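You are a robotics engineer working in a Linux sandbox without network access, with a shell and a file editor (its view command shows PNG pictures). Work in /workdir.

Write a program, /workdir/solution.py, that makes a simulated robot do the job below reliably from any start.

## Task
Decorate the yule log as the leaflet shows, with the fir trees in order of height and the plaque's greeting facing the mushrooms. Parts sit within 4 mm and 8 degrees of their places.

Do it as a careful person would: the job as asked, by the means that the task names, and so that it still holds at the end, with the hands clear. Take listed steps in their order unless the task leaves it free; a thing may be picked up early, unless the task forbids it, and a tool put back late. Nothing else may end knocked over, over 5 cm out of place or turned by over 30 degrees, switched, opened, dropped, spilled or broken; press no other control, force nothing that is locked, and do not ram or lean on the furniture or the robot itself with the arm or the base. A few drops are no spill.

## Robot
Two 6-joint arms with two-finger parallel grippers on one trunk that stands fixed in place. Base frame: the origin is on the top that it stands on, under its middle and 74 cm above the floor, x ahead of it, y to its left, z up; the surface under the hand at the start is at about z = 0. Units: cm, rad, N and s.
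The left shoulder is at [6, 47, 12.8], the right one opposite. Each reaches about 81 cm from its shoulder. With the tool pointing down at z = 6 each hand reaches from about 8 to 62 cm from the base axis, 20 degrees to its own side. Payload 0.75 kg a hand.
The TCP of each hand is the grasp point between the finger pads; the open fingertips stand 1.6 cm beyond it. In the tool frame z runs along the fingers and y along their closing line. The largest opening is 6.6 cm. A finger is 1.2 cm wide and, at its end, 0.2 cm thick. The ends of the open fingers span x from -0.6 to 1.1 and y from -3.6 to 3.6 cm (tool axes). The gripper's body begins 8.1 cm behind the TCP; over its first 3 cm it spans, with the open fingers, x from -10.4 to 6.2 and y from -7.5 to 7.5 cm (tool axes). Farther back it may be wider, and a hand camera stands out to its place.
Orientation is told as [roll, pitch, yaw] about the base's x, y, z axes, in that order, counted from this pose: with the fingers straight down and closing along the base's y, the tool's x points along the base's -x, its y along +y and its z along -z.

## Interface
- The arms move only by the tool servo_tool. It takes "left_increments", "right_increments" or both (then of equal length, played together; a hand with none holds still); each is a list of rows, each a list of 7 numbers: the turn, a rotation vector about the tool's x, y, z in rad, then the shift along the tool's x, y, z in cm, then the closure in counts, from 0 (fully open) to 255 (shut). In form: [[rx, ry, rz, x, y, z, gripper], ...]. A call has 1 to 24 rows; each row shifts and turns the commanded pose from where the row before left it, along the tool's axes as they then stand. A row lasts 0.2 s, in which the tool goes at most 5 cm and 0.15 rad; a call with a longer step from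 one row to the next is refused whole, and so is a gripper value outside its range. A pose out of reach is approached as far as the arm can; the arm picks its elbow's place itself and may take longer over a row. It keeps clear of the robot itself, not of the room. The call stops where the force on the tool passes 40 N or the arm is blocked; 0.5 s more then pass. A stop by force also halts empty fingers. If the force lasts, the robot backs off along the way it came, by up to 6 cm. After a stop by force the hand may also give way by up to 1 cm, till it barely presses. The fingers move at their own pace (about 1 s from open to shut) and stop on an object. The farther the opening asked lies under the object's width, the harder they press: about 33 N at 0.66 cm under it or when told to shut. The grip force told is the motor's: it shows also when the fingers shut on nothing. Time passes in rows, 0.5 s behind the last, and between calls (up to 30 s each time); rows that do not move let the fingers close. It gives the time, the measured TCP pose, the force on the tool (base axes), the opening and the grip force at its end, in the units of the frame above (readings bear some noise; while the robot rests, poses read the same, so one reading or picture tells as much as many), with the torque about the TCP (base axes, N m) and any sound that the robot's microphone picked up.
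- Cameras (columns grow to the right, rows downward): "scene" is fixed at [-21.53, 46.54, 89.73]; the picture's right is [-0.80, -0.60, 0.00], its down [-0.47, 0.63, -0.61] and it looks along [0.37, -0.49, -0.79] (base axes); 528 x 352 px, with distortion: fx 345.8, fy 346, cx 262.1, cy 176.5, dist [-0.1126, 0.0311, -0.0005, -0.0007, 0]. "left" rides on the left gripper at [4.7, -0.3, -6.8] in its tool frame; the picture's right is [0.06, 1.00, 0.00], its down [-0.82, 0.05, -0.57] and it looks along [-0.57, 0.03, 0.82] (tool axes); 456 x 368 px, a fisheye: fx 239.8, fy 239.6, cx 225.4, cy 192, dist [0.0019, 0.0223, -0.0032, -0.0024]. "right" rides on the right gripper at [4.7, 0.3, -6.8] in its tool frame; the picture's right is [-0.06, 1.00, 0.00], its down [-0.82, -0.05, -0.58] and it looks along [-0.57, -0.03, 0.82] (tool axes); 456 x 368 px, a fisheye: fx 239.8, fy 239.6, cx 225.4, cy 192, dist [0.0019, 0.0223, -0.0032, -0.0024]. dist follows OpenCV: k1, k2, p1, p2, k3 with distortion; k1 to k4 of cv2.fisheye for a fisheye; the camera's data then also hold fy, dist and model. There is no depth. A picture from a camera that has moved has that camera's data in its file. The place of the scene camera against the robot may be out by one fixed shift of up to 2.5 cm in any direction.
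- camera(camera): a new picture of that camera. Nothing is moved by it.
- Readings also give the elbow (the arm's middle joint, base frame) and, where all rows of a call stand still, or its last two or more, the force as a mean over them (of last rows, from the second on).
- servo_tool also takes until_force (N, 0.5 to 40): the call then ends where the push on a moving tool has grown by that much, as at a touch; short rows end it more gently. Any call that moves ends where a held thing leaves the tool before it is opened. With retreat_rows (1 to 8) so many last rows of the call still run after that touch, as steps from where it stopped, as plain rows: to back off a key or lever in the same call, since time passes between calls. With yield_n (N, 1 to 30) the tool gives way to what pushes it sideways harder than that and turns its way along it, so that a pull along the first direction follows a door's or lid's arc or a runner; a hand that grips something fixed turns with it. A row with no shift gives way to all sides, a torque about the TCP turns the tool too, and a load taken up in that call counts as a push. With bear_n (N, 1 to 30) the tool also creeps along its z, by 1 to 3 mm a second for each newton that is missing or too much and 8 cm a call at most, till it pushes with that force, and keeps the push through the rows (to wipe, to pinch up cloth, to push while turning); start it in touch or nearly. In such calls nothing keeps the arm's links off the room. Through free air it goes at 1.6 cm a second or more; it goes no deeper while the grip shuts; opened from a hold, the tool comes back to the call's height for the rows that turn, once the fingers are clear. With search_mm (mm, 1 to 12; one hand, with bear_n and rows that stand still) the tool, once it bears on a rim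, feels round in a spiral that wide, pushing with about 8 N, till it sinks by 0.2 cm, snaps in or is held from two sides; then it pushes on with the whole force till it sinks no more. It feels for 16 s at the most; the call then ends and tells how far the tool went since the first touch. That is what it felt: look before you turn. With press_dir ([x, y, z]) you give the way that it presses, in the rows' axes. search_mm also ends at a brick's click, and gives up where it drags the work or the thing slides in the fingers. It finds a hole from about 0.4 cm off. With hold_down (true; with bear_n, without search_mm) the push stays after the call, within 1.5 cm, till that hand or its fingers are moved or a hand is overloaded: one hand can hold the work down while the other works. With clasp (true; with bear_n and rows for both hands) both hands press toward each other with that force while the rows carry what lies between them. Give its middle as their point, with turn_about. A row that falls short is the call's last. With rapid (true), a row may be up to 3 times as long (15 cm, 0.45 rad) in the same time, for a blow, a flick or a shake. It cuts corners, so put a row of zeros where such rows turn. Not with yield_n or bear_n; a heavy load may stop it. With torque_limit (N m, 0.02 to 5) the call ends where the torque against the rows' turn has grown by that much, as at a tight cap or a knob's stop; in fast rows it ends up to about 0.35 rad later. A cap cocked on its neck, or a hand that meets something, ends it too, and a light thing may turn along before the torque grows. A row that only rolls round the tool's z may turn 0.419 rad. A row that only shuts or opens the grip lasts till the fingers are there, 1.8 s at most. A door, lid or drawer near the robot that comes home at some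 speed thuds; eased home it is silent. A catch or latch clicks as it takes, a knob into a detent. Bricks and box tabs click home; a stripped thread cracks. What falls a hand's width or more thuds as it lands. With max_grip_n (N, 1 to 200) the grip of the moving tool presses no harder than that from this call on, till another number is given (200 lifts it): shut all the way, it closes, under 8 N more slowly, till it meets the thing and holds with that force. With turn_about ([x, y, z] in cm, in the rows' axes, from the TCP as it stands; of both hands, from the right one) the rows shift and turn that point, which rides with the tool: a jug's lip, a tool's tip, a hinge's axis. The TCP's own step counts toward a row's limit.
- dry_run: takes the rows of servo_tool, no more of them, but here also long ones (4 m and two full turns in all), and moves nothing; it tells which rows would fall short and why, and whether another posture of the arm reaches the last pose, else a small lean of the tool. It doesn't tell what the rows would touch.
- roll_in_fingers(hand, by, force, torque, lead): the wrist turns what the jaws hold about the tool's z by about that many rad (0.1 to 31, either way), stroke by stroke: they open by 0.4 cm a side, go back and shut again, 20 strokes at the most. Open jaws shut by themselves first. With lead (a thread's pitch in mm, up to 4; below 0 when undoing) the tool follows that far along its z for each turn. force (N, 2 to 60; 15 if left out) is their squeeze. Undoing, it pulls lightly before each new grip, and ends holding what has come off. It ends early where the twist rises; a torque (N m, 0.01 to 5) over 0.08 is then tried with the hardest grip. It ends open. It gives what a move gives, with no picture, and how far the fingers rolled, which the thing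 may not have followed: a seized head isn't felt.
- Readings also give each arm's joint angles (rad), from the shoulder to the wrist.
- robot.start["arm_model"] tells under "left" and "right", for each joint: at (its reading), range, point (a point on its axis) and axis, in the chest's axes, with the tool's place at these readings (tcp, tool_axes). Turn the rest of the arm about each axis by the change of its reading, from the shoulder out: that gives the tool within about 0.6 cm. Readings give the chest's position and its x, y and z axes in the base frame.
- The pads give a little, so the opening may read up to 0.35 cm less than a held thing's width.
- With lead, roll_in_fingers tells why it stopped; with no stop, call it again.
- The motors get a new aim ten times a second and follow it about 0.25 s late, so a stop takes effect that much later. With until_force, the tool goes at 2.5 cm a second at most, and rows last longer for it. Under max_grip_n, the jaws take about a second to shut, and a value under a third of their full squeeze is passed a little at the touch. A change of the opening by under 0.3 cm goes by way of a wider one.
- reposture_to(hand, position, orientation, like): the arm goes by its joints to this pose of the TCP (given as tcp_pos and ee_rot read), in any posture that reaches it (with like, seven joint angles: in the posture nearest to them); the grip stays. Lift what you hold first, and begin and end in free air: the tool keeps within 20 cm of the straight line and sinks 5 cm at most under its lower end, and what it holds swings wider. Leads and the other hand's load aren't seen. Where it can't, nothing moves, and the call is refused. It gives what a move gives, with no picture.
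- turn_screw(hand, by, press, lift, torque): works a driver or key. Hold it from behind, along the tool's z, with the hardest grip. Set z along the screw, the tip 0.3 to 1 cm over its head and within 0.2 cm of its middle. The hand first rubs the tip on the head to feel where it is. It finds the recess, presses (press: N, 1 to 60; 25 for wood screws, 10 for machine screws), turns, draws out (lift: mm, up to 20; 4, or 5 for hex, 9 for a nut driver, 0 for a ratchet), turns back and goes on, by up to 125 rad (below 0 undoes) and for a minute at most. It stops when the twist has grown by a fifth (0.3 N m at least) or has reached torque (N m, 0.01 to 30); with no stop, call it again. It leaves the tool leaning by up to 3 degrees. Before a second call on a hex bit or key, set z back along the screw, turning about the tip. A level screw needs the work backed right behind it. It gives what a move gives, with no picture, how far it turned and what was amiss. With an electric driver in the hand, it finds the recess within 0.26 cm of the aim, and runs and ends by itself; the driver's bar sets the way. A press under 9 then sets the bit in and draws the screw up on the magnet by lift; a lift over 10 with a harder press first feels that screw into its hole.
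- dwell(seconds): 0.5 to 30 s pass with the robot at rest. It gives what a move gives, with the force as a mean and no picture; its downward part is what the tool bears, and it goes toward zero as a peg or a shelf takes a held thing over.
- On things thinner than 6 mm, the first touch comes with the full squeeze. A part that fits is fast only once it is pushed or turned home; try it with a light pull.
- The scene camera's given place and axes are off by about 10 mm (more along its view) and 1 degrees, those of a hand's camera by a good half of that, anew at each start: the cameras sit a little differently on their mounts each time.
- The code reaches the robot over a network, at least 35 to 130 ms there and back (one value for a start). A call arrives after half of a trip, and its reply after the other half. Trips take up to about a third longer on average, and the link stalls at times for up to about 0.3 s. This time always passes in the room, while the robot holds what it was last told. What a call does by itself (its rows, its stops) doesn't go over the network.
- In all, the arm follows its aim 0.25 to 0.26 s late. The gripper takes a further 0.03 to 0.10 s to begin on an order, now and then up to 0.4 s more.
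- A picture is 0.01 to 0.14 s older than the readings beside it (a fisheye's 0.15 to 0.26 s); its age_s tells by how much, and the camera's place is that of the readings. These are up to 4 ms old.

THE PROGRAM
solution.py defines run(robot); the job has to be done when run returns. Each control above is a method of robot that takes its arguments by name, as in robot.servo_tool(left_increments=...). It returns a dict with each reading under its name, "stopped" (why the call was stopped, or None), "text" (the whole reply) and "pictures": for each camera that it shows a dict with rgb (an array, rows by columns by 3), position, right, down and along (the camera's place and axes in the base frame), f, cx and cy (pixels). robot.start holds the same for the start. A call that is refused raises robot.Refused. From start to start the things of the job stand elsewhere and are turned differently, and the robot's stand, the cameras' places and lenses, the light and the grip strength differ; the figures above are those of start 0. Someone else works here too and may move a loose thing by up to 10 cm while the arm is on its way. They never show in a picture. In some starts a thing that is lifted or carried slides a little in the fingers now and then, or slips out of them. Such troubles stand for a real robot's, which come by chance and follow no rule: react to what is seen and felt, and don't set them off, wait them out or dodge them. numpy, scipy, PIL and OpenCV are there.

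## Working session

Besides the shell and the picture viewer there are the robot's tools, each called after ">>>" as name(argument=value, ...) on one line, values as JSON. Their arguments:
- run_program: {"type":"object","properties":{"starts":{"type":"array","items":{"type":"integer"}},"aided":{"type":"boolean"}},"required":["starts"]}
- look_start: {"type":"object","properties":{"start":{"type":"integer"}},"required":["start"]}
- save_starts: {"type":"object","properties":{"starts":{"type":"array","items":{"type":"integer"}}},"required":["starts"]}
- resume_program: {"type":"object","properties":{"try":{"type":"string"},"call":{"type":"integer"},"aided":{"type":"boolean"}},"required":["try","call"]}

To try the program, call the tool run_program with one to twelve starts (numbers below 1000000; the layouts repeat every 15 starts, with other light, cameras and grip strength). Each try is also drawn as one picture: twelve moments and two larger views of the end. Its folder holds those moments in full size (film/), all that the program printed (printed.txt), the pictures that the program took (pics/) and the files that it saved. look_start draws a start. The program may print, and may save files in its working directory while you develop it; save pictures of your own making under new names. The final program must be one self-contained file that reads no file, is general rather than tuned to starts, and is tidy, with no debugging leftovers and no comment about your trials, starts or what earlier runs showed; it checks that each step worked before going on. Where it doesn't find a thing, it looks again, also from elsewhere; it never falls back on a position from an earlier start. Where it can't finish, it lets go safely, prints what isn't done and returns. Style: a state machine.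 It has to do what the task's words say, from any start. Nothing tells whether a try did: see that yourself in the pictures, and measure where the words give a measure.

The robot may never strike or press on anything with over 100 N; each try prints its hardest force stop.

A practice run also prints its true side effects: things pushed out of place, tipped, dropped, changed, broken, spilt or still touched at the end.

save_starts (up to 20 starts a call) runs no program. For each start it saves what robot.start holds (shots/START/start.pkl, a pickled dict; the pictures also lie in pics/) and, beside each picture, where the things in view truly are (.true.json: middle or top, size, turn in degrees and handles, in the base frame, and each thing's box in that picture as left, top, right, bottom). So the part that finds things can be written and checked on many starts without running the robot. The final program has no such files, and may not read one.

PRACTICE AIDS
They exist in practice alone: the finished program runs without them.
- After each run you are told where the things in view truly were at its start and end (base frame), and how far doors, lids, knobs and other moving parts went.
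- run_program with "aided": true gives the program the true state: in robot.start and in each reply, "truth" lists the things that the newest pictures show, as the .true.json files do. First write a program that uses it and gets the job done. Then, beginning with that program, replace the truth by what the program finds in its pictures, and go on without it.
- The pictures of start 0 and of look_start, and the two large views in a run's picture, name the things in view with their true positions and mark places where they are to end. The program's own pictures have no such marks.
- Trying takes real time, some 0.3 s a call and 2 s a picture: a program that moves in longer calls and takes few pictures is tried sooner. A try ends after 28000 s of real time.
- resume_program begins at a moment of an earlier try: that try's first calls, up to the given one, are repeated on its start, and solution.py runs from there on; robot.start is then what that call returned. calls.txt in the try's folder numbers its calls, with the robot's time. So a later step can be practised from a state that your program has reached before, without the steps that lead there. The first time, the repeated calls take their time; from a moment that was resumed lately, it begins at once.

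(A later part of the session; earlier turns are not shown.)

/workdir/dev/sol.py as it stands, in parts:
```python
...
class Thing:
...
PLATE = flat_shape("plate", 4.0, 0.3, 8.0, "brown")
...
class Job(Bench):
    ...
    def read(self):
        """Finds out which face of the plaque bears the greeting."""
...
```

```bash
cd /workdir; cat src/60_job.py; cat dev/mt1.py; cat dev/stop.py dev/trace.py dev/st1.py
```

```text
# ---------------------------------------------------------------- the job

WIDE_VIEWS = [(18, 36, 28, -70, -10), (14, 22, 28, -90, -10), (17, 14, 25, 0, 5), (12, 28, 24, 0, -5)]
LOG_VIEWS = [(18, 8, 24, -90, -5), (19, -2, 24, -170, -5), (15, 4, 22, -10, 0), (18, 4, 19, -70, 22)]
SURVEY_SHIFTS = [(0, 0, 0, 0, 0), (2, 2, 1, 20, 0), (-1, 4, 2, 10, 5)]
SEARCH_PLACES = [(x, y, 2.0) for x in (6, 20, 33) for y in (-36, -20, 0, 20, 36)]
NUDGES = [(0, 0, 0), (0, 0, 0), (0.1, 0, 0), (-0.1, 0, 0), (0, 0.08, 0), (0, -0.08, 0), (0.2, 0, 0), (-0.2, 0, 0)]
MOST_TROUBLES, MOST_INSPECTIONS = 7, 3


class Job(Bench):
    """The state machine. Each state is a method that returns the next one; trouble leads to recover."""

    def __init__(self, robot):
        super().__init__(robot)
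        self.pictures, self.sightings = [], []
        self.surveys, self.inspections, self.troubles = 0, 0, 0
        self.seat, self.part, self.moves, self.origin = None, None, [], None
        self.nudges, self.last_seen = [], np.array(SEARCH_PLACES[0])
        self.read_plaque = None

    def survey(self):
        """Looks over the bench from high up, calibrates cameras and arms on the log, and finds all things."""
        wide, close = (np.add(views, SURVEY_SHIFTS[self.surveys]) for views in (WIDE_VIEWS, LOG_VIEWS))
        self.surveys += 1
        for hand in self.hands:
            hand.sweep(wide[0])
        for hand in self.hands:
            pictures = [hand.sweep(view) for view in (*wide[:2], *close, *wide[2:])]
            self.pictures += pictures
            if not any(picture.eye is hand.eye for picture, _ in self.sightings):
                hand.eye.calibrate(pictures)
            self.sightings += sight_log(pictures[2:-2])
        if all(sum(picture.eye is hand.eye for picture, _ in self.sightings) >= 3 for hand in self.hands):
            self.log.pose = calibrate(self.sightings)
            for picture in self.pictures:
                picture.refresh()
            self.mast.pose, self.leaflet = find_mast(self.pictures), find_leaflet(self.pictures, self.log)
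            self.take_stock(self.pictures, KINDS)
        if self.surveys < len(SURVEY_SHIFTS) and (not self.leaflet or any(self.lacking(shape) > 0 for shape in KINDS)):
            return self.survey
        return self.choose if self.leaflet else self.finish

    def choose(self):
        """Picks the next seat of the leaflet's current step, a part for it and the grips."""
        seats = next((seats for step in self.steps if (seats := [seat for seat in step if not seat.part])), None)
        if seats is None:
            return self.inspect
        if self.troubles > MOST_TROUBLES:
            return self.finish
        self.seat, self.part, self.moves = seats[0], None, []
        if self.lacking(self.seat.shape) > 0:
            return self.search
        parts = [part for part in self.loose if part.shape is self.seat.shape]
        if self.seat.shape is PLAQUE and self.read_plaque is not parts[0]:
            return self.read
        groups = [[part] for part in parts if not part.stands] + [[part for part in parts if part.stands]]
        for group in filter(None, groups):
            self.part, self.moves = self.plan(group, seats)
            if self.moves:
                self.seat = self.moves[-1].seat
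                return self.fetch
        self.loose.remove(self.part)
        self.last_seen = self.part.middle
        raise Trouble(f"no grip brings the {self.seat.name} to its place")

    def search(self):
        """Looks for a missing part: first where it was last seen, then ever farther from there."""
        shape, examined, headings = self.seat.shape, [], np.add((0, 120, 240), 40 * self.troubles)
        places = sorted(SEARCH_PLACES, key=lambda place: np.linalg.norm(place - self.last_seen))
        for place in (self.last_seen, *places):
            pictures = self.look_at(np.r_[place[:2], 2.0], headings, 10, 16)
            known = list(self.loose)
            self.take_stock(pictures, [shape])
            self.loose = [part for part in self.loose if part in known or not has_fallen(pictures, part, self.things(part))]
            for point in stray_patches(pictures, shape, self.things())[:6]:
                if self.lacking(shape) > 0 and all(np.linalg.norm(point - other) > 1.5 + shape.radius for other in examined):
                    examined.append(point)
                    self.loose += filter(None, [find_fallen(self.look_at(point, headings, 20, 9), shape, point, self.things())])
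            if self.lacking(shape) <= 0:
                return self.choose
        self.troubles += 3
        raise Trouble(f"a {shape.kind} is nowhere to be seen")

    def read(self):
        """Finds out which face of the plaque bears the greeting."""
        plaque = next(part for part in self.loose if part.shape is PLAQUE)
        headings = np.degrees(yaw_of(plaque.pose)) + np.array([90, -90]) + 25 * (self.troubles % 3 - 1) * bool(self.troubles)
        side = greeting_side(self.look_at(plaque.middle, headings, 35, 8), plaque, self.things(plaque))
        if side is None:
            self.loose.remove(plaque)
            self.last_seen = plaque.middle
            raise Trouble("the plaque's greeting cannot be made out")
        plaque.pose = plaque.pose @ flat_pose(0, 0, np.pi * (side > 0))
        self.read_plaque = plaque
        return self.choose

    def fetch(self):
        """Comes over the part, corrects by two pictures, grips it and lifts it clear."""
        move, part = self.moves[0], self.part
        hand, kind, stood = move.hand, kind_of(part), part.stands
        part.pose, self.last_seen = move.source, part.middle
        self.rest(self.other(hand))
        self.travel(hand, way_to(part, part.pose, move.grip)[0])
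        hand.set_gap(kind.open_gap)
        self.loose.remove(part)
        for stage in (1, 2):
            picture = hand.look()
            if stage == 1:
                part.pose = slid([picture], part, 1.25, 0.25, others=self.things())[0]
            pivot, spread = (part.pose, IN_VIEW) if stood else (pose(part.middle), LYING_IN_VIEW)
            fit = fit_either(picture, part, self.things(), pivot, spread, spread)
            if not fit.confirmed(0.7):
                raise Trouble(f"the {part.shape.kind} is not where it was")
            part.pose = upright(fit.pose, fit.pose[2, 3]) if stood else fit.pose
            hand.settle(way_to(part, part.pose, move.grip)[stage])
        if part.shape is PLATE and not stood:
            hand.set_gap(0)
            part.pose = raised(part.pose)
            hand.go(part.pose @ move.grip, step=0.5, free=False)
        hand.grasp(part, self.things(), JUST_GRIPPED if stood else PICKED_UP)
        self.origin = hand, part.pose
        hand.go(shifted(hand.pose, (kind.depth + 1.2) * UP), step=0.7)
        self.nudges = list(NUDGES)
        if self.seat.anchor is TABLE:
            return self.lay_down
        if kind.half and (len(self.moves) > 1 or not stood):
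            return self.show
        return self.hand_over if len(self.moves) > 1 else self.carry

    def lay_down(self):
        """Puts the part on the table; a stem that is let go nearly upright rights itself."""
        move = self.moves[0]
        tool = move.target @ move.grip
        self.travel(move.hand, shifted(tool, LOOK_HEIGHT * UP))
        move.hand.settle(shifted(tool, 0.6 * UP))
        move.hand.go(shifted(tool, -0.15 * UP), step=0.25, free=False)
        return self.release

    def show(self):
        """Holds a flat part up for the other hand's camera: only its face tells whether it has turned in the fingers."""
        hand, shape = self.moves[0].hand, self.part.shape
        viewer = self.other(hand)
        views = [grip((0, 0, shape.height / 2), 45, heading) @ pose((0, 0, -13)) for heading in (90, -90)]
        _, at, view = min(((*self.meeting(shape, hand, viewer, inverse(hand.load.pose), view, self.things()), view)
                           for view in views), key=lambda option: option[0])
        if at is not None:
            self.travel(hand, hand.putting(at))
            viewer.set_gap(FULL_GAP)
            self.travel(viewer, at @ view)
            hand.see_face(viewer.look(), self.things())
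            self.rest(viewer)
        return self.hand_over if len(self.moves) > 1 else self.carry

    def hand_over(self):
        """Passes the part to the other hand, in the air."""
        giver, taker = (move.hand for move in self.moves)
        kind, taken = KINDS[self.part.shape], self.moves[1].grip
        self.travel(giver, giver.putting(self.moves[0].target))
        giver.see_load(giver.look(), self.things())
        part = giver.carried()
        others = self.things() + body_of(giver.chain, giver.q, giver.gap)
        taker.set_gap(kind.open_gap)
        self.travel(taker, part.pose @ taken @ DRAWN_BACK)
        for back in (1.5, 0.0):
            fit = Fit(taker.look(), part, (0.6, 0.4, 0.3, 0.015, 0.01, 0.015), (14, 10, 6, 4, 3, 2), others,
                      plain=True)
            if not fit.holds(10, 0.5):
                raise Trouble("the part is not seen in the other hand")
            part.pose = fit.pose
            taker.settle(part.pose @ taken @ pose((0, 0, -back)))
        taker.grasp(part, others)
        giver.let_go(kind.open_gap)
        giver.go(giver.pose @ DRAWN_BACK, step=1.5)
        self.moves.pop(0)
        self.rest(giver)
        return self.carry

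    def carry(self):
        """Brings the part to just above its seat."""
        move, seat = self.moves[0], self.seat
        hand, kind = move.hand, KINDS[seat.shape]
        seat.local = seat.local @ flat_pose(0, 0, yaw_of(move.target) - yaw_of(seat.pose))
        entering = kind.entering(move.grip)
        for _ in range(3):
            aim = seat.pose
            self.travel(hand, hand.putting(shifted(aim, seat.aside) @ entering, kind.depth + HOVER))
            self.aim_at_seat(hand)
            if np.linalg.norm(move.target[:2, 3] - aim[:2, 3]) < 1.5:
                break
        hand.go(hand.putting(move.target @ entering, kind.depth + 1.0), step=0.6)
        return self.insert

    def aim_at_seat(self, hand):
        picture = hand.look()
        hand.see_load(picture, self.things())
        target = self.see_seat(picture, self.seat, [hand.carried()])
        if target is None:
            raise Trouble(f"the {self.seat.anchor.shape.kind} is not where it was")
        self.moves[0].target = target

    def insert(self):
        """Lowers the part into its seat; where it is held up, lifts it, looks and tries again."""
        move, seat = self.moves[0], self.seat
        hand, kind = move.hand, KINDS[seat.shape]
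        entering = kind.entering(move.grip)
        hand.go(hand.putting(move.target @ entering, kind.depth + 0.6), step=0.4)
        self.aim_at_seat(hand)
        target = shifted(move.target, hand.pose[:3, :3] @ self.nudges.pop(0) * (1, 1, 0) - 0.05 * seat.aside)
        hand.poise(target @ entering, kind.depth + 0.25)
        sunk = kind.depth - 0.6
        if not kind.half or hand.lower(target @ entering, sunk) < 0.33:
            if kind.half:
                for inward, lean in ((-0.1, 1.0), (-0.17, 0.4), (-0.2, 0.0)):
                    hand.go(hand.putting(target @ kind.entering(move.grip, inward, lean), sunk), step=0.2, free=False)
                target = target @ kind.entering(move.grip, -0.05, 0.0)
            if hand.lower(target, -0.3) < 0.58:
                return self.release
        if not self.nudges:
            raise Trouble(f"the {seat.name} does not go in")
        if kind.half and len(self.nudges) % 3 == 1:
            hand.go(hand.putting(move.target @ entering, kind.depth + HOVER), step=0.6)
            return self.show
        return self.insert

    def release(self):
        """Lets go of the part and rises clear of it."""
        hand, seat = self.moves[0].hand, self.seat
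        hand.let_go(KINDS[seat.shape].loose_gap)
        self.part.pose, seat.part = seat.pose, self.part
        if seat not in self.seats:
            self.loose.append(self.part)
            self.troubles += 1
        hand.draw_off(LOOK_HEIGHT * UP)
        return self.verify if seat in self.seats else self.choose

    def verify(self):
        """Sees that the part sits in its place; in doubt, or if the hand sees it edge on, it looks from elsewhere."""
        if KINDS[self.seat.shape].half or not self.sits(self.seat, [self.moves[0].hand.look()]):
            self.recheck(self.seat)
        self.troubles, self.shunned = 0, []
        return self.choose

    def sits(self, seat, pictures):
        """Whether the pictures, each counted by how much of a placed part it should show, have it in its place."""
        vote, middle = 0, (0, 0, seat.shape.height / 2)
        for picture in pictures:
            if (place := self.see_seat(picture, seat)) is not None:
                part, others = Thing(seat.shape, place), self.things(seat.part)
                fit = fit_either(picture, part, others, part.pose, IN_PLACE, OUT_OF_PLACE)
                off = inverse(part.pose) @ fit.pose
                good = fit.confirmed(0.8) and np.linalg.norm(apply(off, middle) - middle) < 0.36 and lean_of(off) < 0.105
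                vote += fit.expected if good else -fit.expected
        return vote >= 10

    def recheck(self, seat):
        headings = (0, 70, -70)
        if KINDS[seat.shape].half:
            headings = np.add(np.degrees(yaw_of(seat.pose)), (-25, 25)) % 180 - 90
        if not self.sits(seat, self.look_at(seat.part.middle, headings, 25, 9)):
            self.last_seen, seat.part = seat.part.middle, None
            raise Trouble(f"the {seat.name} does not sit in its place")

    def inspect(self):
        """Looks the finished log over."""
        self.inspections += 1
        if self.inspections > MOST_INSPECTIONS:
            return self.finish
        pictures = [picture for y in (7, -7) for picture in
                    self.look_at(apply(self.log.pose, (-1, y, 5)), [np.degrees(yaw_of(self.log.pose)) - 6 * y], 20, 15)]
        covered = [seat for seat in self.seats if seat.shape is STEM]
        for seat in self.seats:
            if seat not in covered and not self.sits(seat, pictures):
                self.recheck(seat)
        return self.finish

    def recover(self):
        """After trouble: frees the hands and draws them back, so that the step can begin anew."""
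        self.troubles += 1
        if self.troubles > MOST_TROUBLES:
            return self.finish
        if self.moves:
            move = self.moves[0]
            self.shunned.append((move.hand, (move.target if move.hand.load else move.source) @ move.grip))
            self.moves = []
        self.free_hands()
        return self.choose if self.leaflet else self.survey

    def free_hands(self):
        for hand in self.hands:
            if hand.load and not hand.holds():
                self.last_seen, hand.load = hand.carried().middle, None
        for hand in sorted(self.hands, key=lambda hand: bool(hand.load)):
            if hand.load:
                self.set_down(hand)
            hand.let_go(min(hand.gap + 1.0, FULL_GAP))
            if self.other(hand).load and self.other(hand).carried().distance(hand.pose[:3, 3]) < LOOK_HEIGHT:
                hand.draw_off(-LOOK_HEIGHT * hand.pose[:3, 2])
            elif hand.pose[2, 3] < 14:
                hand.back_off()
            self.rest(hand)

    def set_down(self, hand):
        """Puts the held part back where it was taken from, or else on a free spot of the table."""
        part = hand.carried()
        depth = KINDS[part.shape].depth
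        planner = Planner(hand.chain, self.things(), hand.gap + 1)
        spots = [flat_pose(*point[:2], yaw_of(part.pose) + turn, rise) for rise, turn, point in
                 itertools.product((0, 0.4), (0, 1, -1), self.free_spots(part, part.shape.radius + 2))]
        for spot in ([self.origin[1]] if self.origin[0] is hand else []) + spots:
            if planner.stance(hand.putting(spot), hand.putting(spot, LOOK_HEIGHT)) < np.inf:
                if part.middle[2] < 14:
                    with contextlib.suppress(Trouble):
                        hand.draw_off((depth + 1) * UP)
                    hand.back_off()
                self.travel(hand, hand.putting(spot, depth + HOVER))
                hand.poise(spot, depth + 0.3)
                hand.lower(spot, -0.2)
                self.loose.append(Thing(part.shape, spot))
                return

    def finish(self):
        """Leaves the hands empty and clear, and says what is not done."""
        for _ in range(2):
            with contextlib.suppress(Trouble):
                self.free_hands()
                break
        undone = [seat.name for seat in self.seats if not seat.part]
        print("Not done: " + ", ".join(undone) if undone else "The yule log is decorated.")
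        return None


def run(robot):
    job = Job(robot)
    state = job.survey
    while state:
        try:
            state = state()
        except (Trouble, robot.Refused) as trouble:
            print(f"{state.__name__}: {trouble}")
            state = None if state == job.finish else job.recover
from lib import *
for run in ('047_start114','047_start123'):
    D=pickle.load(open(f'/workdir/runs/{run}/log.pkl','rb'))
    class Fake: start=D['start']
    job=Job(Fake())
    for h in job.hands: h.eye.mount,h.eye.gain,h.chain.calibration=D['cal'][h.name]
    P=D['pics'][18];things=[Thing(eval(s),T) for s,T in P['things']]
    job.log.pose=[t for t in things if t.shape is LOG][0].pose;job.leaflet=[t for t in things if t.shape is LEAFLET][0]
    job.holders=[t for t in things if t.shape in HOLDERS];job.mast.pose=[t for t in things if t.shape is MAST][0].pose
    job.loose=[t for t in things if t.shape in KINDS]
    parts=[p for p in job.loose if p.shape is PLATE]
    part,moves=job.plan(parts,job.steps[0])
    g,t=moves;print(run,'log',job.log.pose[:2,3],'tilts',np.degrees(np.arccos(-g.grip[2,2])),np.degrees(np.arccos(-t.grip[2,2])),'at',g.target[:3,3],np.degrees(yaw_of(g.target)))
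    obstacles=job.things(part);gap=2.8;giving=Planner(g.hand.chain,obstacles,gap)
    for x in (9,11,13,15,19,23):
        row=[]
        for y in (-15,-10,-5,0,5):
            best=(np.inf,0,0)
            for yaw in np.radians(np.arange(0,360,30)):
                at=flat_pose(x,y,yaw,11);c=giving.stance(at@g.grip,at@g.grip@DRAWN_BACK)
                if c<np.inf:
                    c+=Planner(t.hand.chain,obstacles+body_of(g.hand.chain,g.hand.chain.posture(at@g.grip),gap),gap).stance(at@t.grip,at@t.grip@DRAWN_BACK)
                    hits=[]
                    for b in (4.5,0):
                        e=apply(t.grip,(4.5,0,-7-b));k=apply(at,(4*np.sign(e[0]),0,0));e=apply(at,e);hits.append(apply(inverse(job.log.pose),e+(k-e)*(e[2]-.8)/(e[2]-k[2])))
                    best=min(best,(c,np.degrees(yaw),hits),key=lambda o:o[0])
            row.append(f'{best[0]:.1f}@{best[1]:.0f} ({best[2][0][0]:.1f},{best[2][0][1]:.0f};{best[2][1][0]:.1f})' if best[0]<np.inf else '-')
        print(x,' | '.join(row))

# dev: stop after so many parts
_choose = Job.choose
def choose(self):
    if sum(bool(s.part) for s in self.seats) >= STOP_AFTER: return self.finish
    return _choose(self)
Job.choose = choose
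STOP_AFTER = 1
def _finish(self): return None
_finish.__name__ = 'finish'
Job.finish = _finish


# ---- dev tracing
import pickle, traceback, time
DEV = dict(pics=[], log=[], job=None, moves=[], time=0, state='', truth={})
def _say(*a):
    s = ' '.join(str(x) for x in a); DEV['log'].append(s)
np.set_printoptions(precision=2, suppress=True, linewidth=200)
class _Spy:
    def __init__(self, robot): self.r = robot; self.last = None
    def __getattr__(self, k): return getattr(self.r, k)
    def camera(self, **k): self.last = self.r.camera(**k); return self.last
    def servo_tool(self, **k):
        r = self.r.servo_tool(**k); DEV['time'] = r['time']
        odd = [l for l in r['text'].split('\n') if any(w in l.lower() for w in ('sound', 'heard', 'thud', 'click', 'short', 'left the'))]
        if r['stopped'] or odd: _say('  !!', [l[:330] for l in odd[:1]] or r['stopped'])
        return r
_look0 = Hand.look
def _look(self):
    p = _look0(self); r = self.robot.last; d = r["pictures"][self.name]; j = DEV['job']
    p.number = len(DEV['pics'])
    DEV['pics'].append(dict(data=d, hand=self.name, q=self.q.copy(), aim=self.aim.copy(), gap=self.gap, truth=r.get('truth'), state=DEV['state'], seat=j.seat.name if j.seat else None,
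                            things=[(_shape_name(t.shape), t.pose.copy()) for t in j.things()], load=self.load and (_shape_name(self.load.shape), self.load.pose.copy()),
                            other=(j.other(self).q.copy(), j.other(self).gap), fits=[]))
    msg = f'  pic {p.number} {self.name} tcp {self.pose[:3,3]} gap {self.gap}'
    if r.get('truth') and j.part is not None:
        c = self.carried().middle if self.load else j.part.middle
        t = min(r['truth'], key=lambda x: np.linalg.norm(np.array(x['centre']) - c))
        lg = [x for x in r['truth'] if x['name'] == 'yule log']
        if lg: DEV['truth']['log'] = flat_pose(*lg[0]['centre'][:2], np.radians(lg[0]['yaw'] + 90))
        msg += f" believed {c} truth {t['name'].split()[-1]} {t['centre']} yaw {t['yaw']} tilt {t['tilt']}"
        if DEV['state'] not in ('fetch', 'views', 'hand_over', 'survey') and 'log' in DEV['truth']: msg += f" onlog {apply(inverse(DEV['truth']['log']), t['centre'])}"
    if DEV['state'] != 'survey': _say(msg)
    return p
Hand.look = _look
def _shape_name(s):
    for k, v in globals().items():
        if v is s: return k
    return f'TREES[{TREES.index(s)}]'
_fit = Fit.__init__
def _fit2(self, picture, thing, *a, **k):
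    _fit(self, picture, thing, *a, **k)
    if hasattr(picture, 'number') and not DEV.get('quiet') and DEV['state'] not in ('survey',) and thing.shape.kind != 'finger edges':
        DEV['pics'][picture.number]['fits'].append((_shape_name(thing.shape), self.pose.copy()))
        _say(f'    fit {thing.shape.kind} {self.matched}/{self.expected} mm {10*self.twist[:3]} deg {np.degrees(self.twist[3:])}')
Fit.__init__ = _fit2
_follow = Arm.follow
def _follow2(self, path, *a, **k):
    before = self.pose; q0 = self.q.copy(); st = self.friction.state.copy()
    try: _follow(self, path, *a, **k)
    finally:
        g = self.chain.true_pose(path[-1]); n = self.pose
        DEV['moves'].append((self.name, q0, np.array(path), self.q.copy(), st, k.get('free', a[0] if a else True), bool(self.load), DEV['state']))
        if DEV['state'] != 'survey': _say(f'  move {self.name} {len(path)} by {g[:3,3]-before[:3,3]} miss mm {10*(n[:3,3]-g[:3,3])} deg {np.degrees(np.linalg.norm(to_twist(inverse(g)@n)[3:])):.1f}')
Arm.follow = _follow2
_aim = Job.aim_at_seat
def _aim2(self, hand):
    _aim(self, hand); c = hand.carried(); T = self.seat.local @ inverse(self.moves[0].target) @ c.pose
    _say(f"    => onlog {apply(T, [0, 0, c.shape.height / 2])} lean {np.degrees(lean_of(T)):.1f}")
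Job.aim_at_seat = _aim2
_lett = lettering
def lettering(*a):
    r = _lett(*a); _say('    lettering', a[2], r); return r
def run(robot):
    job = DEV['job'] = Job(_Spy(robot)); state = job.survey; t0 = time.process_time()
    try:
        while state:
            DEV['state'] = state.__name__; _say('==', state.__name__, job.seat.name if job.seat else '', f'cpu {time.process_time()-t0:.0f} t', DEV['time'])
            try: state = state()
            except (Trouble, robot.Refused) as e:
                _say('## TROUBLE', state.__name__, job.seat.name if job.seat else '', e); print(state.__name__, job.seat.name if job.seat else '', str(e)[-45:])
                state = None if state == job.finish else job.recover
    except Exception:
        _say(traceback.format_exc()); print(traceback.format_exc()[-200:])
    open('trace.txt', 'w').write('\n'.join(DEV['log']) + '\n')
    pickle.dump(dict(start=robot.start, pics=DEV['pics'], moves=DEV['moves'], cal={h.name: (h.eye.mount, h.eye.gain, h.chain.calibration) for h in job.hands}), open('log.pkl', 'wb'))
import re,glob,numpy as np
np.set_printoptions(precision=2,suppress=True,linewidth=200)
import sys
for f in sorted(sum((glob.glob(f'/workdir/runs/{r}_*/trace.txt') for r in sys.argv[1:]),[])):
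    L=open(f).read().split('\n');state=seat='';ho=False;out=[];n=0
    for l in L:
        if l.startswith('=='):
            w=l.split();state=w[1];seat=' '.join(w[2:w.index('cpu')])
            if state=='fetch': ho=False;n=0
            if state=='hand_over': ho=True
        if ('plate' in seat or 'plaque' in seat):
            m=re.search(r'pic \d+ (\w+).*tilt (\d+) onlog \[(.*)\]',l)
            if m: hand,tilt,tr=m.group(1),int(m.group(2)),np.array(m.group(3).split(),float)
            if m and state=='verify' : out.append(f'end({tr[0]:.1f},{tr[2]:.1f},{tilt})') if abs(tr[0]-2.6)>.25 or tilt>2 else None
            m=re.search(r'=> onlog \[(.*)\] lean (.*)',l)
            if m and state=='insert':
                b=np.array(m.group(1).split(),float);n+=1
                out.append(f"{seat[:2]}{'H' if ho else ''}{hand[0]}{n} {10*(b[0]-tr[0]):.0f},{10*(b[2]-tr[2]):.0f},{float(m.group(2))-tilt:.0f}")
    print(f.split('/')[3],' | '.join(out))
```

```bash
cd /workdir; cat src/45_hands.py; cat src/40_planning.py
```

```text
# ---------------------------------------------------------------- hands

JUST_GRIPPED = variances((0.15, 0.06, 0.15, 0.01, 0.012, 0.01))
PICKED_UP = variances((0.25, 0.06, 0.25, 0.02, 0.06, 0.02))
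HELD_FAST = variances((0.02, 0.03, 0.02, 0.005, 0.002, 0.005))
MAY_HAVE_SLID, SLIDE = variances((0.1, 0.02, 0.1, 0.005, 0.02, 0.005)), 0.45


def camera_pose(data):
    axes = np.transpose([data["right"], data["down"], data["along"]])
    return pose(data["position"], Rotation.from_matrix(axes).as_rotvec())


class Hand(Arm):
    """An arm with its camera and the part that it holds."""

    def __init__(self, robot, name):
        super().__init__(robot, name)
        self.eye = Eye(name, self.chain)
        self.load, self.doubt = None, JUST_GRIPPED
        self.tool_from_camera = inverse(camera_pose(robot.start["pictures"][name])) @ self.chain.read_pose(self.q)

    def look(self):
        data = self.robot.camera(camera=self.name)["pictures"][self.name]
        q = self.chain.solve(camera_pose(data) @ self.tool_from_camera, self.q)
        self.q = self.q if q is None else q
        return Picture(data, self.eye, self.q, self.gap)

    def sweep(self, view):
        """Goes straight to a viewpoint high above everything, and looks."""
        goal = self.chain.viewpoint(*view)
        if self.pose[0, 3] > 24:
            self.go(shifted(self.pose, (-7, 0, np.clip(27 - self.pose[2, 3], 0, 4))))
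        path = self.line(goal, self.chain.posture(goal))
        if path:
            self.follow(path)
        return self.look()

    def back_off(self):
        """Rises clear; near its own base or the mast it first steps away, as the robot may refuse any other move."""
        planner = Planner(self.chain, [], self.gap)
        points = apply(self.chain.read_pose(self.q), planner.hand)
        for zone, margin in planner.zones:
            nearest = points[zone.distance(points).argmin()]
            step = 0.8 * unit((nearest - zone.pose[:3, 3]) * (1, 1, 0)) + 1.5 * UP
            if zone.distance(nearest) < margin + 1.5 and (path := self.line(shifted(self.pose, step))):
                self.send([self.friction.aim(path[-1], np.sign(path[-1] - self.q))])
        self.draw_off(LOOK_HEIGHT * UP)

    def carried(self):
        return Thing(self.load.shape, self.pose @ self.load.pose)

    def putting(self, target, height=0.0):
        """The tool's pose that has the held part that high over the target."""
        return shifted(target, height * UP) @ inverse(self.load.pose)

    def poise(self, target, height):
        """Brings the held part exactly over the target, coming down to that height as it does."""
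        for _ in range(6):
            miss = self.carried().pose[:3, 3] - target[:3, 3]
            if np.hypot(*miss[:2]) < 0.05 and miss[2] < height + 0.13:
                return
            self.go(self.putting(target, max(height, miss[2] - 0.25)))

    def lower(self, target, end):
        """Lowers the held part in small steps to that height over the target, and tells how far above it it stays."""
        start = self.carried().pose[2, 3] - target[2, 3]
        for height in np.linspace(start, end, int((start - end) / 0.4) + 2)[1:]:
            self.go(self.putting(target, height), step=0.25, free=False)
            reached = self.carried().pose[2, 3] - target[2, 3]
            if reached > height + 0.45:
                break
        return reached - end

    def see_load(self, picture, others):
        """Finds anew how the held part lies between the fingers; it may have slid down."""
        if not self.holds():
            raise Trouble(f"the {self.load.shape.kind} has left the fingers")
        self.doubt = self.doubt + HELD_FAST
        down = SLIDE * np.r_[picture.tool[2, :3] * (1, 0, 1), 0, 0, 0]
        fit = fit_either(picture, self.carried(), others, picture.tool @ pose(CONTACT),
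                         self.doubt, self.doubt + MAY_HAVE_SLID + np.outer(down, down))
        if fit.holds(10, 0.45):
            self.load.pose, self.doubt = inverse(picture.tool) @ fit.pose, fit.doubt

    def see_face(self, picture, others):
        """Takes up how a held flat part lies in its own plane, from a picture of the other hand's camera."""
        pivot, others = self.pose @ pose(CONTACT), [*others, *body_of(self.chain, self.q, self.gap)]
        local = inverse(pivot) @ self.carried().pose
        fit = max((Fit(picture, Thing(self.load.shape, pivot @ pose(turn=(0, turn, 0)) @ local),
                       (0.5, 0.2, 0.5, 0.015, 0.1, 0.015), (14, 10, 6, 4, 3, 2), others, pivot, plain=plain)
                   for turn in np.radians([0, -8, 8, -16, 16]) for plain in (False, True)), key=Fit.cover)
        if fit.confirmed(0.7):
            twist = to_twist(inverse(pivot) @ fit.pose @ inverse(local)) * (1, 0, 1, 0, 1, 0)
            self.load.pose, self.doubt = pose(CONTACT) @ from_twist(twist) @ local, JUST_GRIPPED

    def holds(self):
        return self.gap > 0.45 * KINDS[self.load.shape].width

    def grasp(self, part, others, doubt=JUST_GRIPPED):
        held = inverse(self.pose) @ part.pose
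        self.set_gap(0)
        if abs(self.gap - KINDS[part.shape].width + 0.13) > 0.3:
            raise Trouble(f"the {part.shape.kind} is not between the fingers")
        self.load = Thing(part.shape, shifted(held, (0, -apply(held, (0, 0, part.shape.height / 2))[1], 0)))
        self.doubt = doubt
        self.see_load(self.look(), others)

    def let_go(self, gap):
        """Stops pressing, then opens the fingers."""
        self.follow([self.q], free=False)
        self.load = None
        self.set_gap(gap)


# ---------------------------------------------------------------- keeping clear

LINK = Shape("link", [lathe([(3.2, -2), (3.2, 32)], sides=8)])
PALM_SKIN, LINK_SKIN = PALM.skin(1.4), LINK.skin(3.0)
FINGER_SKIN = FINGERS[1].skin(0.8)
# The robot refuses to bring a hand, as its joints read, near the mast or into this zone around its own base.
BASE_ZONE = Shape("base zone", [lathe([(12.15, 0), (12.15, 9.3)], sides=8)])
TRAVEL_ROOM, LEAST_ROOM, AMPLE_ROOM = 1.8, 0.3, 1.4
REST = (18, 34, 26, -60, -5)


def link_pose(a, b):
    axis = np.cross(UP, b - a)
    return pose(a, unit(axis) * np.arctan2(np.linalg.norm(axis), (b - a)[2]))


def body_of(chain, q, gap):
    """An arm as things that the other arm keeps clear of."""
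    tool, _, joints = chain.frames(q + chain.errors(q))
    return [*fingers_of(tool, gap), Thing(PALM, tool), Thing(LINK, link_pose(joints[2], joints[4]))]


class Planner:
    """Postures and routes for one arm, with a given opening and load, among obstacles."""

    def __init__(self, chain, obstacles, gap, load=None):
        self.chain, self.obstacles = chain, obstacles
        fingers = FINGER_SKIN + (0, gap / 2, 0)
        cargo = np.zeros((0, 3)) if load is None else apply(load.pose, load.shape.skin(0.8))
        self.hand = np.vstack([fingers, fingers * (1, -1, 1), PALM_SKIN])
        self.points = np.vstack([cargo, self.hand])
        self.zones = [(Thing(BASE_ZONE, flat_pose(*chain.points[0, :2], np.pi / 8)), 0.0), (Thing(MAST), 0.9)]
        self.allowance = np.r_[np.interp(self.points[:, 2], (-16, -7, 0, 1.6), (2.0, 1.3, 0.45, 0.25)),
                               np.full(len(LINK_SKIN), 2.5)]

    def room(self, q, allowance):
        """For the robot's own rule, the table and each obstacle: its distance from the arm, in allowances."""
        tool, _, joints = self.chain.frames(q + self.chain.errors(q))
        points = np.vstack([apply(tool, self.points), apply(link_pose(joints[2], joints[4]), LINK_SKIN)])
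        allowance = np.broadcast_to(allowance, len(points))
        read = apply(self.chain.read_pose(q), self.hand)
        apart = min(zone.distance(read).min() - margin for zone, margin in self.zones)
        out = [LEAST_ROOM + (0.02 + 0.7 * apart if apart > 0 else max(0.02 + 0.05 * apart, 0) + min(apart + 0.4, 0)),
               (points[:, 2] / allowance).min()]
        for thing in self.obstacles:
            away = points - apply(thing.pose, thing.shape.centre)
            near = np.einsum("ij,ij->i", away, away) < (thing.shape.extent + 3.5) ** 2
            out.append((thing.distance(points[near]) / allowance[near]).min() if near.any() else AMPLE_ROOM)
        return np.minimum(out, AMPLE_ROOM)

    def stance(self, tool, *more):
        """What it costs to work at a pose and go on from there to more; infinite if it can't be done."""
        q = self.chain.posture(tool) if tool[2, 2] < -0.25 else None
        if q is None:
            return np.inf
        rooms, strain = [], 0.0
        for T in (tool, *more):
            q = self.chain.solve_true(T, q)
            if q is None or not self.chain.allows(q, 0.12) or q[2] < 0.45:
                return np.inf
            rooms.append(self.room(q, self.allowance))
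            if rooms[-1].min() < LEAST_ROOM:
                return np.inf
            stretch = 2 * max(0.9 - q[2], 0) ** 2 + (max(0.72 - q[2], 0) / 0.07) ** 2
            strain = max(strain, stretch + max(0.7 - q[4], 0) + 0.02 * q[5] ** 2 + 0.1 * q[3] ** 2)
        least = np.min(rooms, axis=0)
        return strain + (np.square(AMPLE_ROOM - least) / np.minimum(1.5 * least, 1)).sum()

    def waypoints(self, start, end):
        ends = [self.chain.true_pose(q) for q in (start, end)]
        shifts = [rise * UP for rise in (2.5, 5, 8, 12, 17)] + [(x, y, 2.5) for x, y in ((-5, 0), (-3, 5), (-3, -5), (4, 0))]
        found = [self.chain.solve_true(shifted(T, shift), q) for T, q in zip(ends, (start, end)) for shift in shifts]
        rest = self.chain.viewpoint(*REST)
        found.append(self.chain.posture(rest))
        for T in (*ends, self.chain.true_pose((start + end) / 2), rest):
            for place in itertools.product((13, 19), self.chain.side * np.array([6, 16, 26]), (17, 24)):
                found.append(self.chain.posture(shifted(T, place - T[:3, 3])))
        return [q for q in found if q is not None and self.chain.allows(q)]

    def route(self, start, end, step):
        """Joint readings, about step apart at the hand, of a short way that keeps clear; None if there is none."""
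        nodes = np.array([start, end, *self.waypoints(start, end)])
        places = np.array([self.chain.true_pose(q)[:3, 3] for q in nodes])
        lengths = np.maximum(np.linalg.norm(places[:, None] - places, axis=2), 14 * np.abs(nodes[:, None] - nodes).max(axis=2))
        costs = lengths + 4 + 0.1 * (places[:, 2:] + places[:, 2])
        tight = np.array([self.room(q, TRAVEL_ROOM) for q in (start, end)])

        def between(a, b, spacing):
            return np.linspace(nodes[a], nodes[b], int(lengths[a, b] / spacing) + 2)[1:]

        def is_clear(q):
            off = np.linalg.norm(places[:2] - self.chain.true_pose(q)[:3, 3], axis=1, keepdims=True)
            return np.all(self.room(q, TRAVEL_ROOM) >= np.minimum((tight - 0.15 + 0.06 * off).min(axis=0), 1.0))

        checked = set()
        while True:
            total, before = dijkstra(costs, indices=0, return_predecessors=True)
            if np.isinf(total[1]):
                return None
            legs, node = [], 1
            while node:
                legs.insert(0, (before[node], node))
                node = before[node]
            for a, b in legs:
                if (a, b) not in checked and not all(is_clear(q) for q in between(a, b, 1.5)):
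                    costs[a, b] = costs[b, a] = np.inf
                    break
                checked.add((a, b))
            else:
                return [q for a, b in legs for q in (*between(a, b, step), nodes[b])]


# ---------------------------------------------------------------- grips and seats

CONTACT = np.array([0.32, 0.0, 1.15])
ROUND, TWO_WAYS, ONE_WAY = np.radians(np.arange(0, 360, 10)), (0.0, np.pi), (0.0,)
HOLE_DEPTH, SLOT_DEPTH, SOCKET_DEPTH = 2.38, 1.2, 0.72
LEAD, HOVER, LOOK_HEIGHT = 0.95, 1.6, 4.5


def grip(point, tilt, heading=0):
    """The tool's pose in a part's frame, with the pads closing on that point."""
    return tool_pose(point, heading, tilt) @ pose(-CONTACT)


def grips(point, tilts, heading=0, cost=0.0, best=25):
    """Grips with their costs; best is the tilt at which the camera has the best view of the held part."""
    return [(cost + ((tilt - best) / 35) ** 2, grip(point, tilt, heading)) for tilt in tilts]


def round_grips(above, tilts, best=25):
    """Grips on a round part that keep the fingertips above that height."""
    return [option for tilt, angle in zip(tilts, np.radians(tilts))
            for option in grips((0, 0, above + 0.47 * np.cos(angle) + 0.5 * abs(np.sin(angle))), [tilt], best=best)]


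class Kind:
    """How a shape is handled: its grips, the turns that change nothing, its width between the pads,
    how deep it goes into its seat and, if it is flat, half its length."""

    def __init__(self, grips, turns, width, depth, half=0.0, spare=2.2):
        self.grips, self.width, self.depth, self.half = grips, width, depth, half
        self.turns = [flat_pose(0, 0, turn) for turn in turns]
        self.open_gap, self.loose_gap = min(width + spare, FULL_GAP), width + 1.0

    def entering(self, grip, inward=0.3, lean=1.0):
        """How the part stands against its seat as it enters: a flat one leads with the corner that the camera sees."""
        if not self.half:
            return np.eye(4)
        near = np.sign(apply(grip, (4.5, 0, -7))[0])
        corner = np.array([near * self.half, 0, 0])
        return pose(corner - (near * inward, 0, 0), (0, near * lean * LEAD / self.half / 2, 0)) @ pose(-corner)


TILTS, FINE_TILTS = (-15, -5, 5, 15, 25, 35), (-25, -15, -5, 1, 5, 9, 15, 25, 35)
KINDS = {PLATE: Kind(grips((-2.9, 0, 7.15), range(5, 56, 10)) + grips((2.9, 0, 7.15), (-25, -15), cost=1.0),
                     TWO_WAYS, 0.6, 1.24, 4.0),
         PLAQUE: Kind(grips((-0.6, 0, 2.6), TILTS) + grips((0.6, 0, 2.6), TILTS, 180), ONE_WAY, 0.5, SLOT_DEPTH, 3.05),
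         STEM: Kind(round_grips(0.8, FINE_TILTS), ROUND, 2.08, RING_TOP - BOARD_TOP),
         CAP: Kind(round_grips(0.15, FINE_TILTS), ROUND, 3.4, SOCKET_DEPTH),
         **{tree: Kind(round_grips(2.62, (5, 15, 25, 33, 40), best=45), ROUND, 2 * tree.radius, HOLE_DEPTH)
            for tree in TREES}}
# A round part that lies is taken at a slant, so that the hand can tilt it upright; a cap on its back takes both hands.
LYING = {STEM: Kind([*grips((0, 0, 1.2), (-46, -53, -60, 55, 62), cost=-1.0, best=0),
                     *grips((0.25, 0, 1.2), (-70, -90, -110), best=0), *grips((-0.25, 0, 1.2), (80, 100), best=0)],
                    ROUND, 2.08, RING_TOP - BOARD_TOP, spare=1.1),
         CAP: Kind(grips(CAP_RIM, (-140, -38, -30, 30, 38, 134, 142), best=0), ROUND[::3], 3.4, SOCKET_DEPTH),
         **{tree: Kind(grips((0, 0, 3.3), (-52, -56, -60, -80, -100, -120, -135, 66, 70, 90, 110, 130), cost=-2.0, best=0),
                       ROUND, 2 * tree.radius, HOLE_DEPTH, spare=1.1) for tree in TREES}}
LYING_LEAN, SELF_RIGHTING = {STEM: np.pi / 2, **{tree: 1.91 for tree in TREES}}, 0.3
DRAWN_BACK = pose((0, 0, -LOOK_HEIGHT))


def kind_of(part):
    return LYING[part.shape] if lean_of(part.pose) > 0.6 and part.shape in LYING else KINDS[part.shape]


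def resting(shape, lean):
    """The pose of a round shape that touches the table with its axis leaning by that much."""
    turned = pose(turn=(0, lean, 0))
    lowest = min(apply(turned, solid.corners)[:, 2].min() for solid in shape.solids)
    return shifted(turned, (-np.sin(lean) * shape.height / 2, 0, -lowest))


def alike(part):
    """The poses that all describe the part as it rests, as far as a grip may start from them."""
    if part.shape is PLATE and not part.stands:
        return [T for T in part.pose @ SQUARE if abs(T[2, 0]) < 0.35 and T[2, 2] > -0.1]
    return [T for T in part.pose @ KINDS[part.shape].turns if abs(T[2, 1]) < 0.45]


def raised(plate):
    """A leaning plate's pose after it has been tipped up about its lower edge far enough to be gripped."""
    lean = np.arctan2(abs(plate[2, 1]), plate[2, 2])
    return plate @ pose(turn=(np.sign(plate[2, 1]) * (np.clip(lean - 0.44, 0, 0.78) - lean), 0, 0))


def way_to(part, at, grip):
    """The tool's poses on its way to a part: for two looks, with the fingers around it, and with it in their grip.

    A leaning plate is pinched by its upper edge and then tipped up until it lies flush between the pads.
    """
    around = closing = at @ grip
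    if part.stands:
        return [shifted(closing, LOOK_HEIGHT * UP), shifted(closing, 1.5 * UP), around, closing]
    if part.shape is PLATE:
        edge, closing = (0, -0.3 * np.sign(at[2, 1]), PLATE.height), raised(at) @ grip
        aside = 0.8 * np.sign(at[2, 1]) * raised(at)[:3, 1]
        around = shifted(closing, apply(at, edge) - apply(raised(at), edge) + aside)
    return [around @ DRAWN_BACK, around @ pose((0, 0, -2.2)), around, closing]


class Seat:
    """The place of one part, in the frame of its anchor, and the side from which the part comes down to it."""

    def __init__(self, name, shape, anchor, local, aside=(0, 0, 0)):
        self.name, self.shape, self.anchor, self.local = name, shape, anchor, local
        self.aside, self.part = np.array(aside, float), None

    @property
    def pose(self):
        return self.anchor.pose @ self.local


def leaflet_steps(log):
    """The seats, grouped by the leaflet's steps and in their order."""
    sides = ("left", "middle", "right")
    return [[Seat(f"{name} end plate", PLATE, log, flat_pose(LOG_X, side * GROOVE_Y, 0, BOARD_TOP), (0, 0.9 * side, 0))
             for name, side in (("left", 1), ("right", -1))],
            *([Seat(f"{name} fir tree", tree, log, flat_pose(LOG_X, y, 0, LOG_TOP - HOLE_DEPTH))]
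              for name, tree, y in zip(("tall", "medium", "small"), TREES, HOLES_Y)),
            [Seat("plaque", PLAQUE, log, flat_pose(LOG_X, SLOT_Y, -np.pi / 2, LOG_TOP - SLOT_DEPTH))],
            [Seat(f"{name} stem", STEM, log, flat_pose(*at, 0, BOARD_TOP)) for name, at in zip(sides, RINGS)],
            [Seat(f"{name} cap", CAP, log, flat_pose(*at, 0, BOARD_TOP + STEM.height - SOCKET_DEPTH))
             for name, at in zip(sides, RINGS)]]
```

```bash
cd /workdir/dev; python - <<'E'
s=open('mt1.py').read()
s=s.replace("P=D['pics'][18];things","P=[p for p in D['pics'] if p['state']=='fetch'][0];things")
s=s.replace("    parts=[p for p in job.loose if p.shape is PLATE]\n","    job.loose+= [Thing(eval(n),T) for n,T in P['fits'][-1:]]\n    parts=[p for p in job.loose if p.shape is PLATE];print(len(parts))\n")
s=s.replace("('047_start114','047_start123')","('047_start114','047_start123','047_start71','047_start58')")
open('mt1.py','w').write(s)
E
ls ../runs | grep 047; time python mt1.py
```

```text
047_start114
047_start116
047_start123
047_start52
047_start58
047_start60
047_start63
047_start65
047_start66
047_start70
047_start71
047_start74
2
047_start114 log [16.74 -2.07] tilts 54.99999999999999 35.0 at [15. -5. 11.] -120.00000000000001
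9 0.2@240 (-6.5,-11;-6.6) | 0.2@240 (-6.5,-6;-6.6) | 0.2@240 (-6.5,-1;-6.6) | 0.2@300 (-9.0,4;-8.9) | 0.2@300 (-9.0,9;-8.9)
11 0.2@240 (-4.5,-11;-4.6) | 0.2@240 (-4.5,-6;-4.6) | 0.2@240 (-4.5,-1;-4.6) | 0.2@240 (-4.5,4;-4.6) | 0.2@300 (-7.0,9;-6.9)
13 0.2@240 (-2.5,-11;-2.6) | 0.2@240 (-2.5,-6;-2.6) | 0.2@240 (-2.5,-1;-2.6) | 0.2@240 (-2.5,4;-2.6) | 0.2@240 (-2.5,9;-2.7)
15 0.2@240 (-0.5,-11;-0.6) | 0.2@240 (-0.5,-6;-0.6) | 0.2@240 (-0.5,-1;-0.6) | 0.2@240 (-0.5,4;-0.6) | 0.2@240 (-0.5,9;-0.7)
19 0.3@300 (1.1,-11;1.2) | 0.4@300 (1.1,-6;1.2) | 0.4@270 (2.3,-0;2.3) | 0.4@270 (2.2,5;2.2) | 0.4@270 (2.2,10;2.2)
23 0.3@270 (6.3,-10;6.3) | 0.4@270 (6.3,-5;6.3) | 0.4@270 (6.3,-0;6.3) | 0.3@270 (6.2,5;6.2) | 0.3@270 (6.2,10;6.2)
2
047_start123 log [16.26  2.94] tilts 54.99999999999999 35.0 at [15. -5. 11.] -120.00000000000001
9 0.2@240 (-6.0,-16;-6.1) | 0.2@240 (-6.0,-11;-6.1) | 0.2@240 (-6.0,-6;-6.1) | 0.2@300 (-8.5,-1;-8.4) | 0.2@300 (-8.5,4;-8.4)
11 0.2@240 (-4.0,-16;-4.1) | 0.2@240 (-4.0,-11;-4.1) | 0.2@240 (-4.0,-6;-4.1) | 0.2@240 (-4.0,-1;-4.1) | 0.3@300 (-6.5,4;-6.4)
13 0.2@240 (-2.0,-16;-2.1) | 0.2@240 (-2.0,-11;-2.1) | 0.2@240 (-2.0,-6;-2.1) | 0.2@240 (-2.0,-1;-2.1) | 0.2@240 (-2.0,4;-2.1)
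15 0.2@240 (0.0,-16;-0.1) | 0.2@240 (-0.0,-11;-0.1) | 0.2@240 (-0.0,-6;-0.1) | 0.2@240 (-0.0,-1;-0.1) | 0.2@240 (-0.0,4;-0.1)
19 0.3@300 (1.5,-16;1.6) | 0.3@240 (4.0,-11;3.9) | 0.2@240 (4.0,-6;3.9) | 0.2@240 (4.0,-1;3.9) | 0.2@240 (4.0,4;3.9)
23 0.3@270 (6.8,-15;6.8) | 0.4@270 (6.8,-10;6.8) | 0.4@270 (6.8,-5;6.8) | 0.4@270 (6.7,-0;6.7) | 0.3@270 (6.7,5;6.7)
2
047_start71 log [16.82 -2.35] tilts 54.99999999999999 35.0 at [15. -5. 11.] -120.00000000000001
9 0.2@240 (-6.7,-10;-6.8) | 0.2@240 (-6.6,-5;-6.7) | 0.2@240 (-6.6,-0;-6.7) | 0.2@240 (-6.5,5;-6.7) | 0.2@300 (-9.0,10;-8.8)
11 0.2@240 (-4.7,-10;-4.8) | 0.2@240 (-4.6,-5;-4.7) | 0.2@240 (-4.6,-0;-4.7) | 0.2@240 (-4.5,5;-4.7) | 0.3@300 (-7.0,10;-6.8)
13 0.2@240 (-2.7,-10;-2.8) | 0.2@240 (-2.6,-5;-2.7) | 0.2@240 (-2.6,-0;-2.7) | 0.2@240 (-2.5,5;-2.7) | 0.2@240 (-2.5,10;-2.6)
15 0.1@240 (-0.7,-11;-0.8) | 0.2@240 (-0.6,-6;-0.7) | 0.2@240 (-0.6,-1;-0.7) | 0.2@240 (-0.5,4;-0.7) | 0.2@240 (-0.5,9;-0.6)
19 0.4@300 (0.9,-11;1.0) | 0.4@300 (0.9,-6;1.0) | 0.4@270 (2.2,-0;2.2) | 0.4@270 (2.2,5;2.2) | 0.4@240 (3.5,9;3.4)
23 0.3@270 (6.1,-10;6.1) | 0.4@270 (6.1,-5;6.1) | 0.4@270 (6.2,-0;6.2) | 0.4@270 (6.2,5;6.2) | 0.3@270 (6.3,10;6.3)
2
047_start58 log [16.75 -2.15] tilts 54.99999999999999 35.0 at [15. -5. 11.] -120.00000000000001
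9 0.2@240 (-6.4,-11;-6.5) | 0.2@240 (-6.5,-6;-6.6) | 0.2@240 (-6.5,-1;-6.6) | 0.2@300 (-9.0,4;-8.9) | 0.2@300 (-9.1,9;-9.0)
11 0.2@240 (-4.4,-11;-4.5) | 0.2@240 (-4.5,-6;-4.6) | 0.2@240 (-4.5,-1;-4.6) | 0.2@240 (-4.6,4;-4.7) | 0.2@300 (-7.1,9;-7.0)
13 0.2@240 (-2.4,-11;-2.5) | 0.2@240 (-2.5,-6;-2.6) | 0.2@240 (-2.5,-1;-2.6) | 0.2@240 (-2.6,4;-2.7) | 0.2@240 (-2.6,9;-2.7)
15 0.2@240 (-0.4,-11;-0.5) | 0.2@240 (-0.5,-6;-0.6) | 0.2@240 (-0.5,-1;-0.6) | 0.2@240 (-0.6,4;-0.7) | 0.2@240 (-0.6,9;-0.7)
19 0.3@300 (1.1,-11;1.2) | 0.4@300 (1.1,-6;1.2) | 0.3@330 (0.1,-2;0.3) | 0.3@330 (0.1,3;0.3) | 0.4@270 (2.2,10;2.2)
23 0.3@270 (6.4,-10;6.4) | 0.3@270 (6.3,-5;6.3) | 0.4@270 (6.3,-0;6.3) | 0.3@270 (6.2,5;6.2) | 0.3@270 (6.2,10;6.2)
real	0m14.861s
user	0m12.920s
sys	0m0.256s
```

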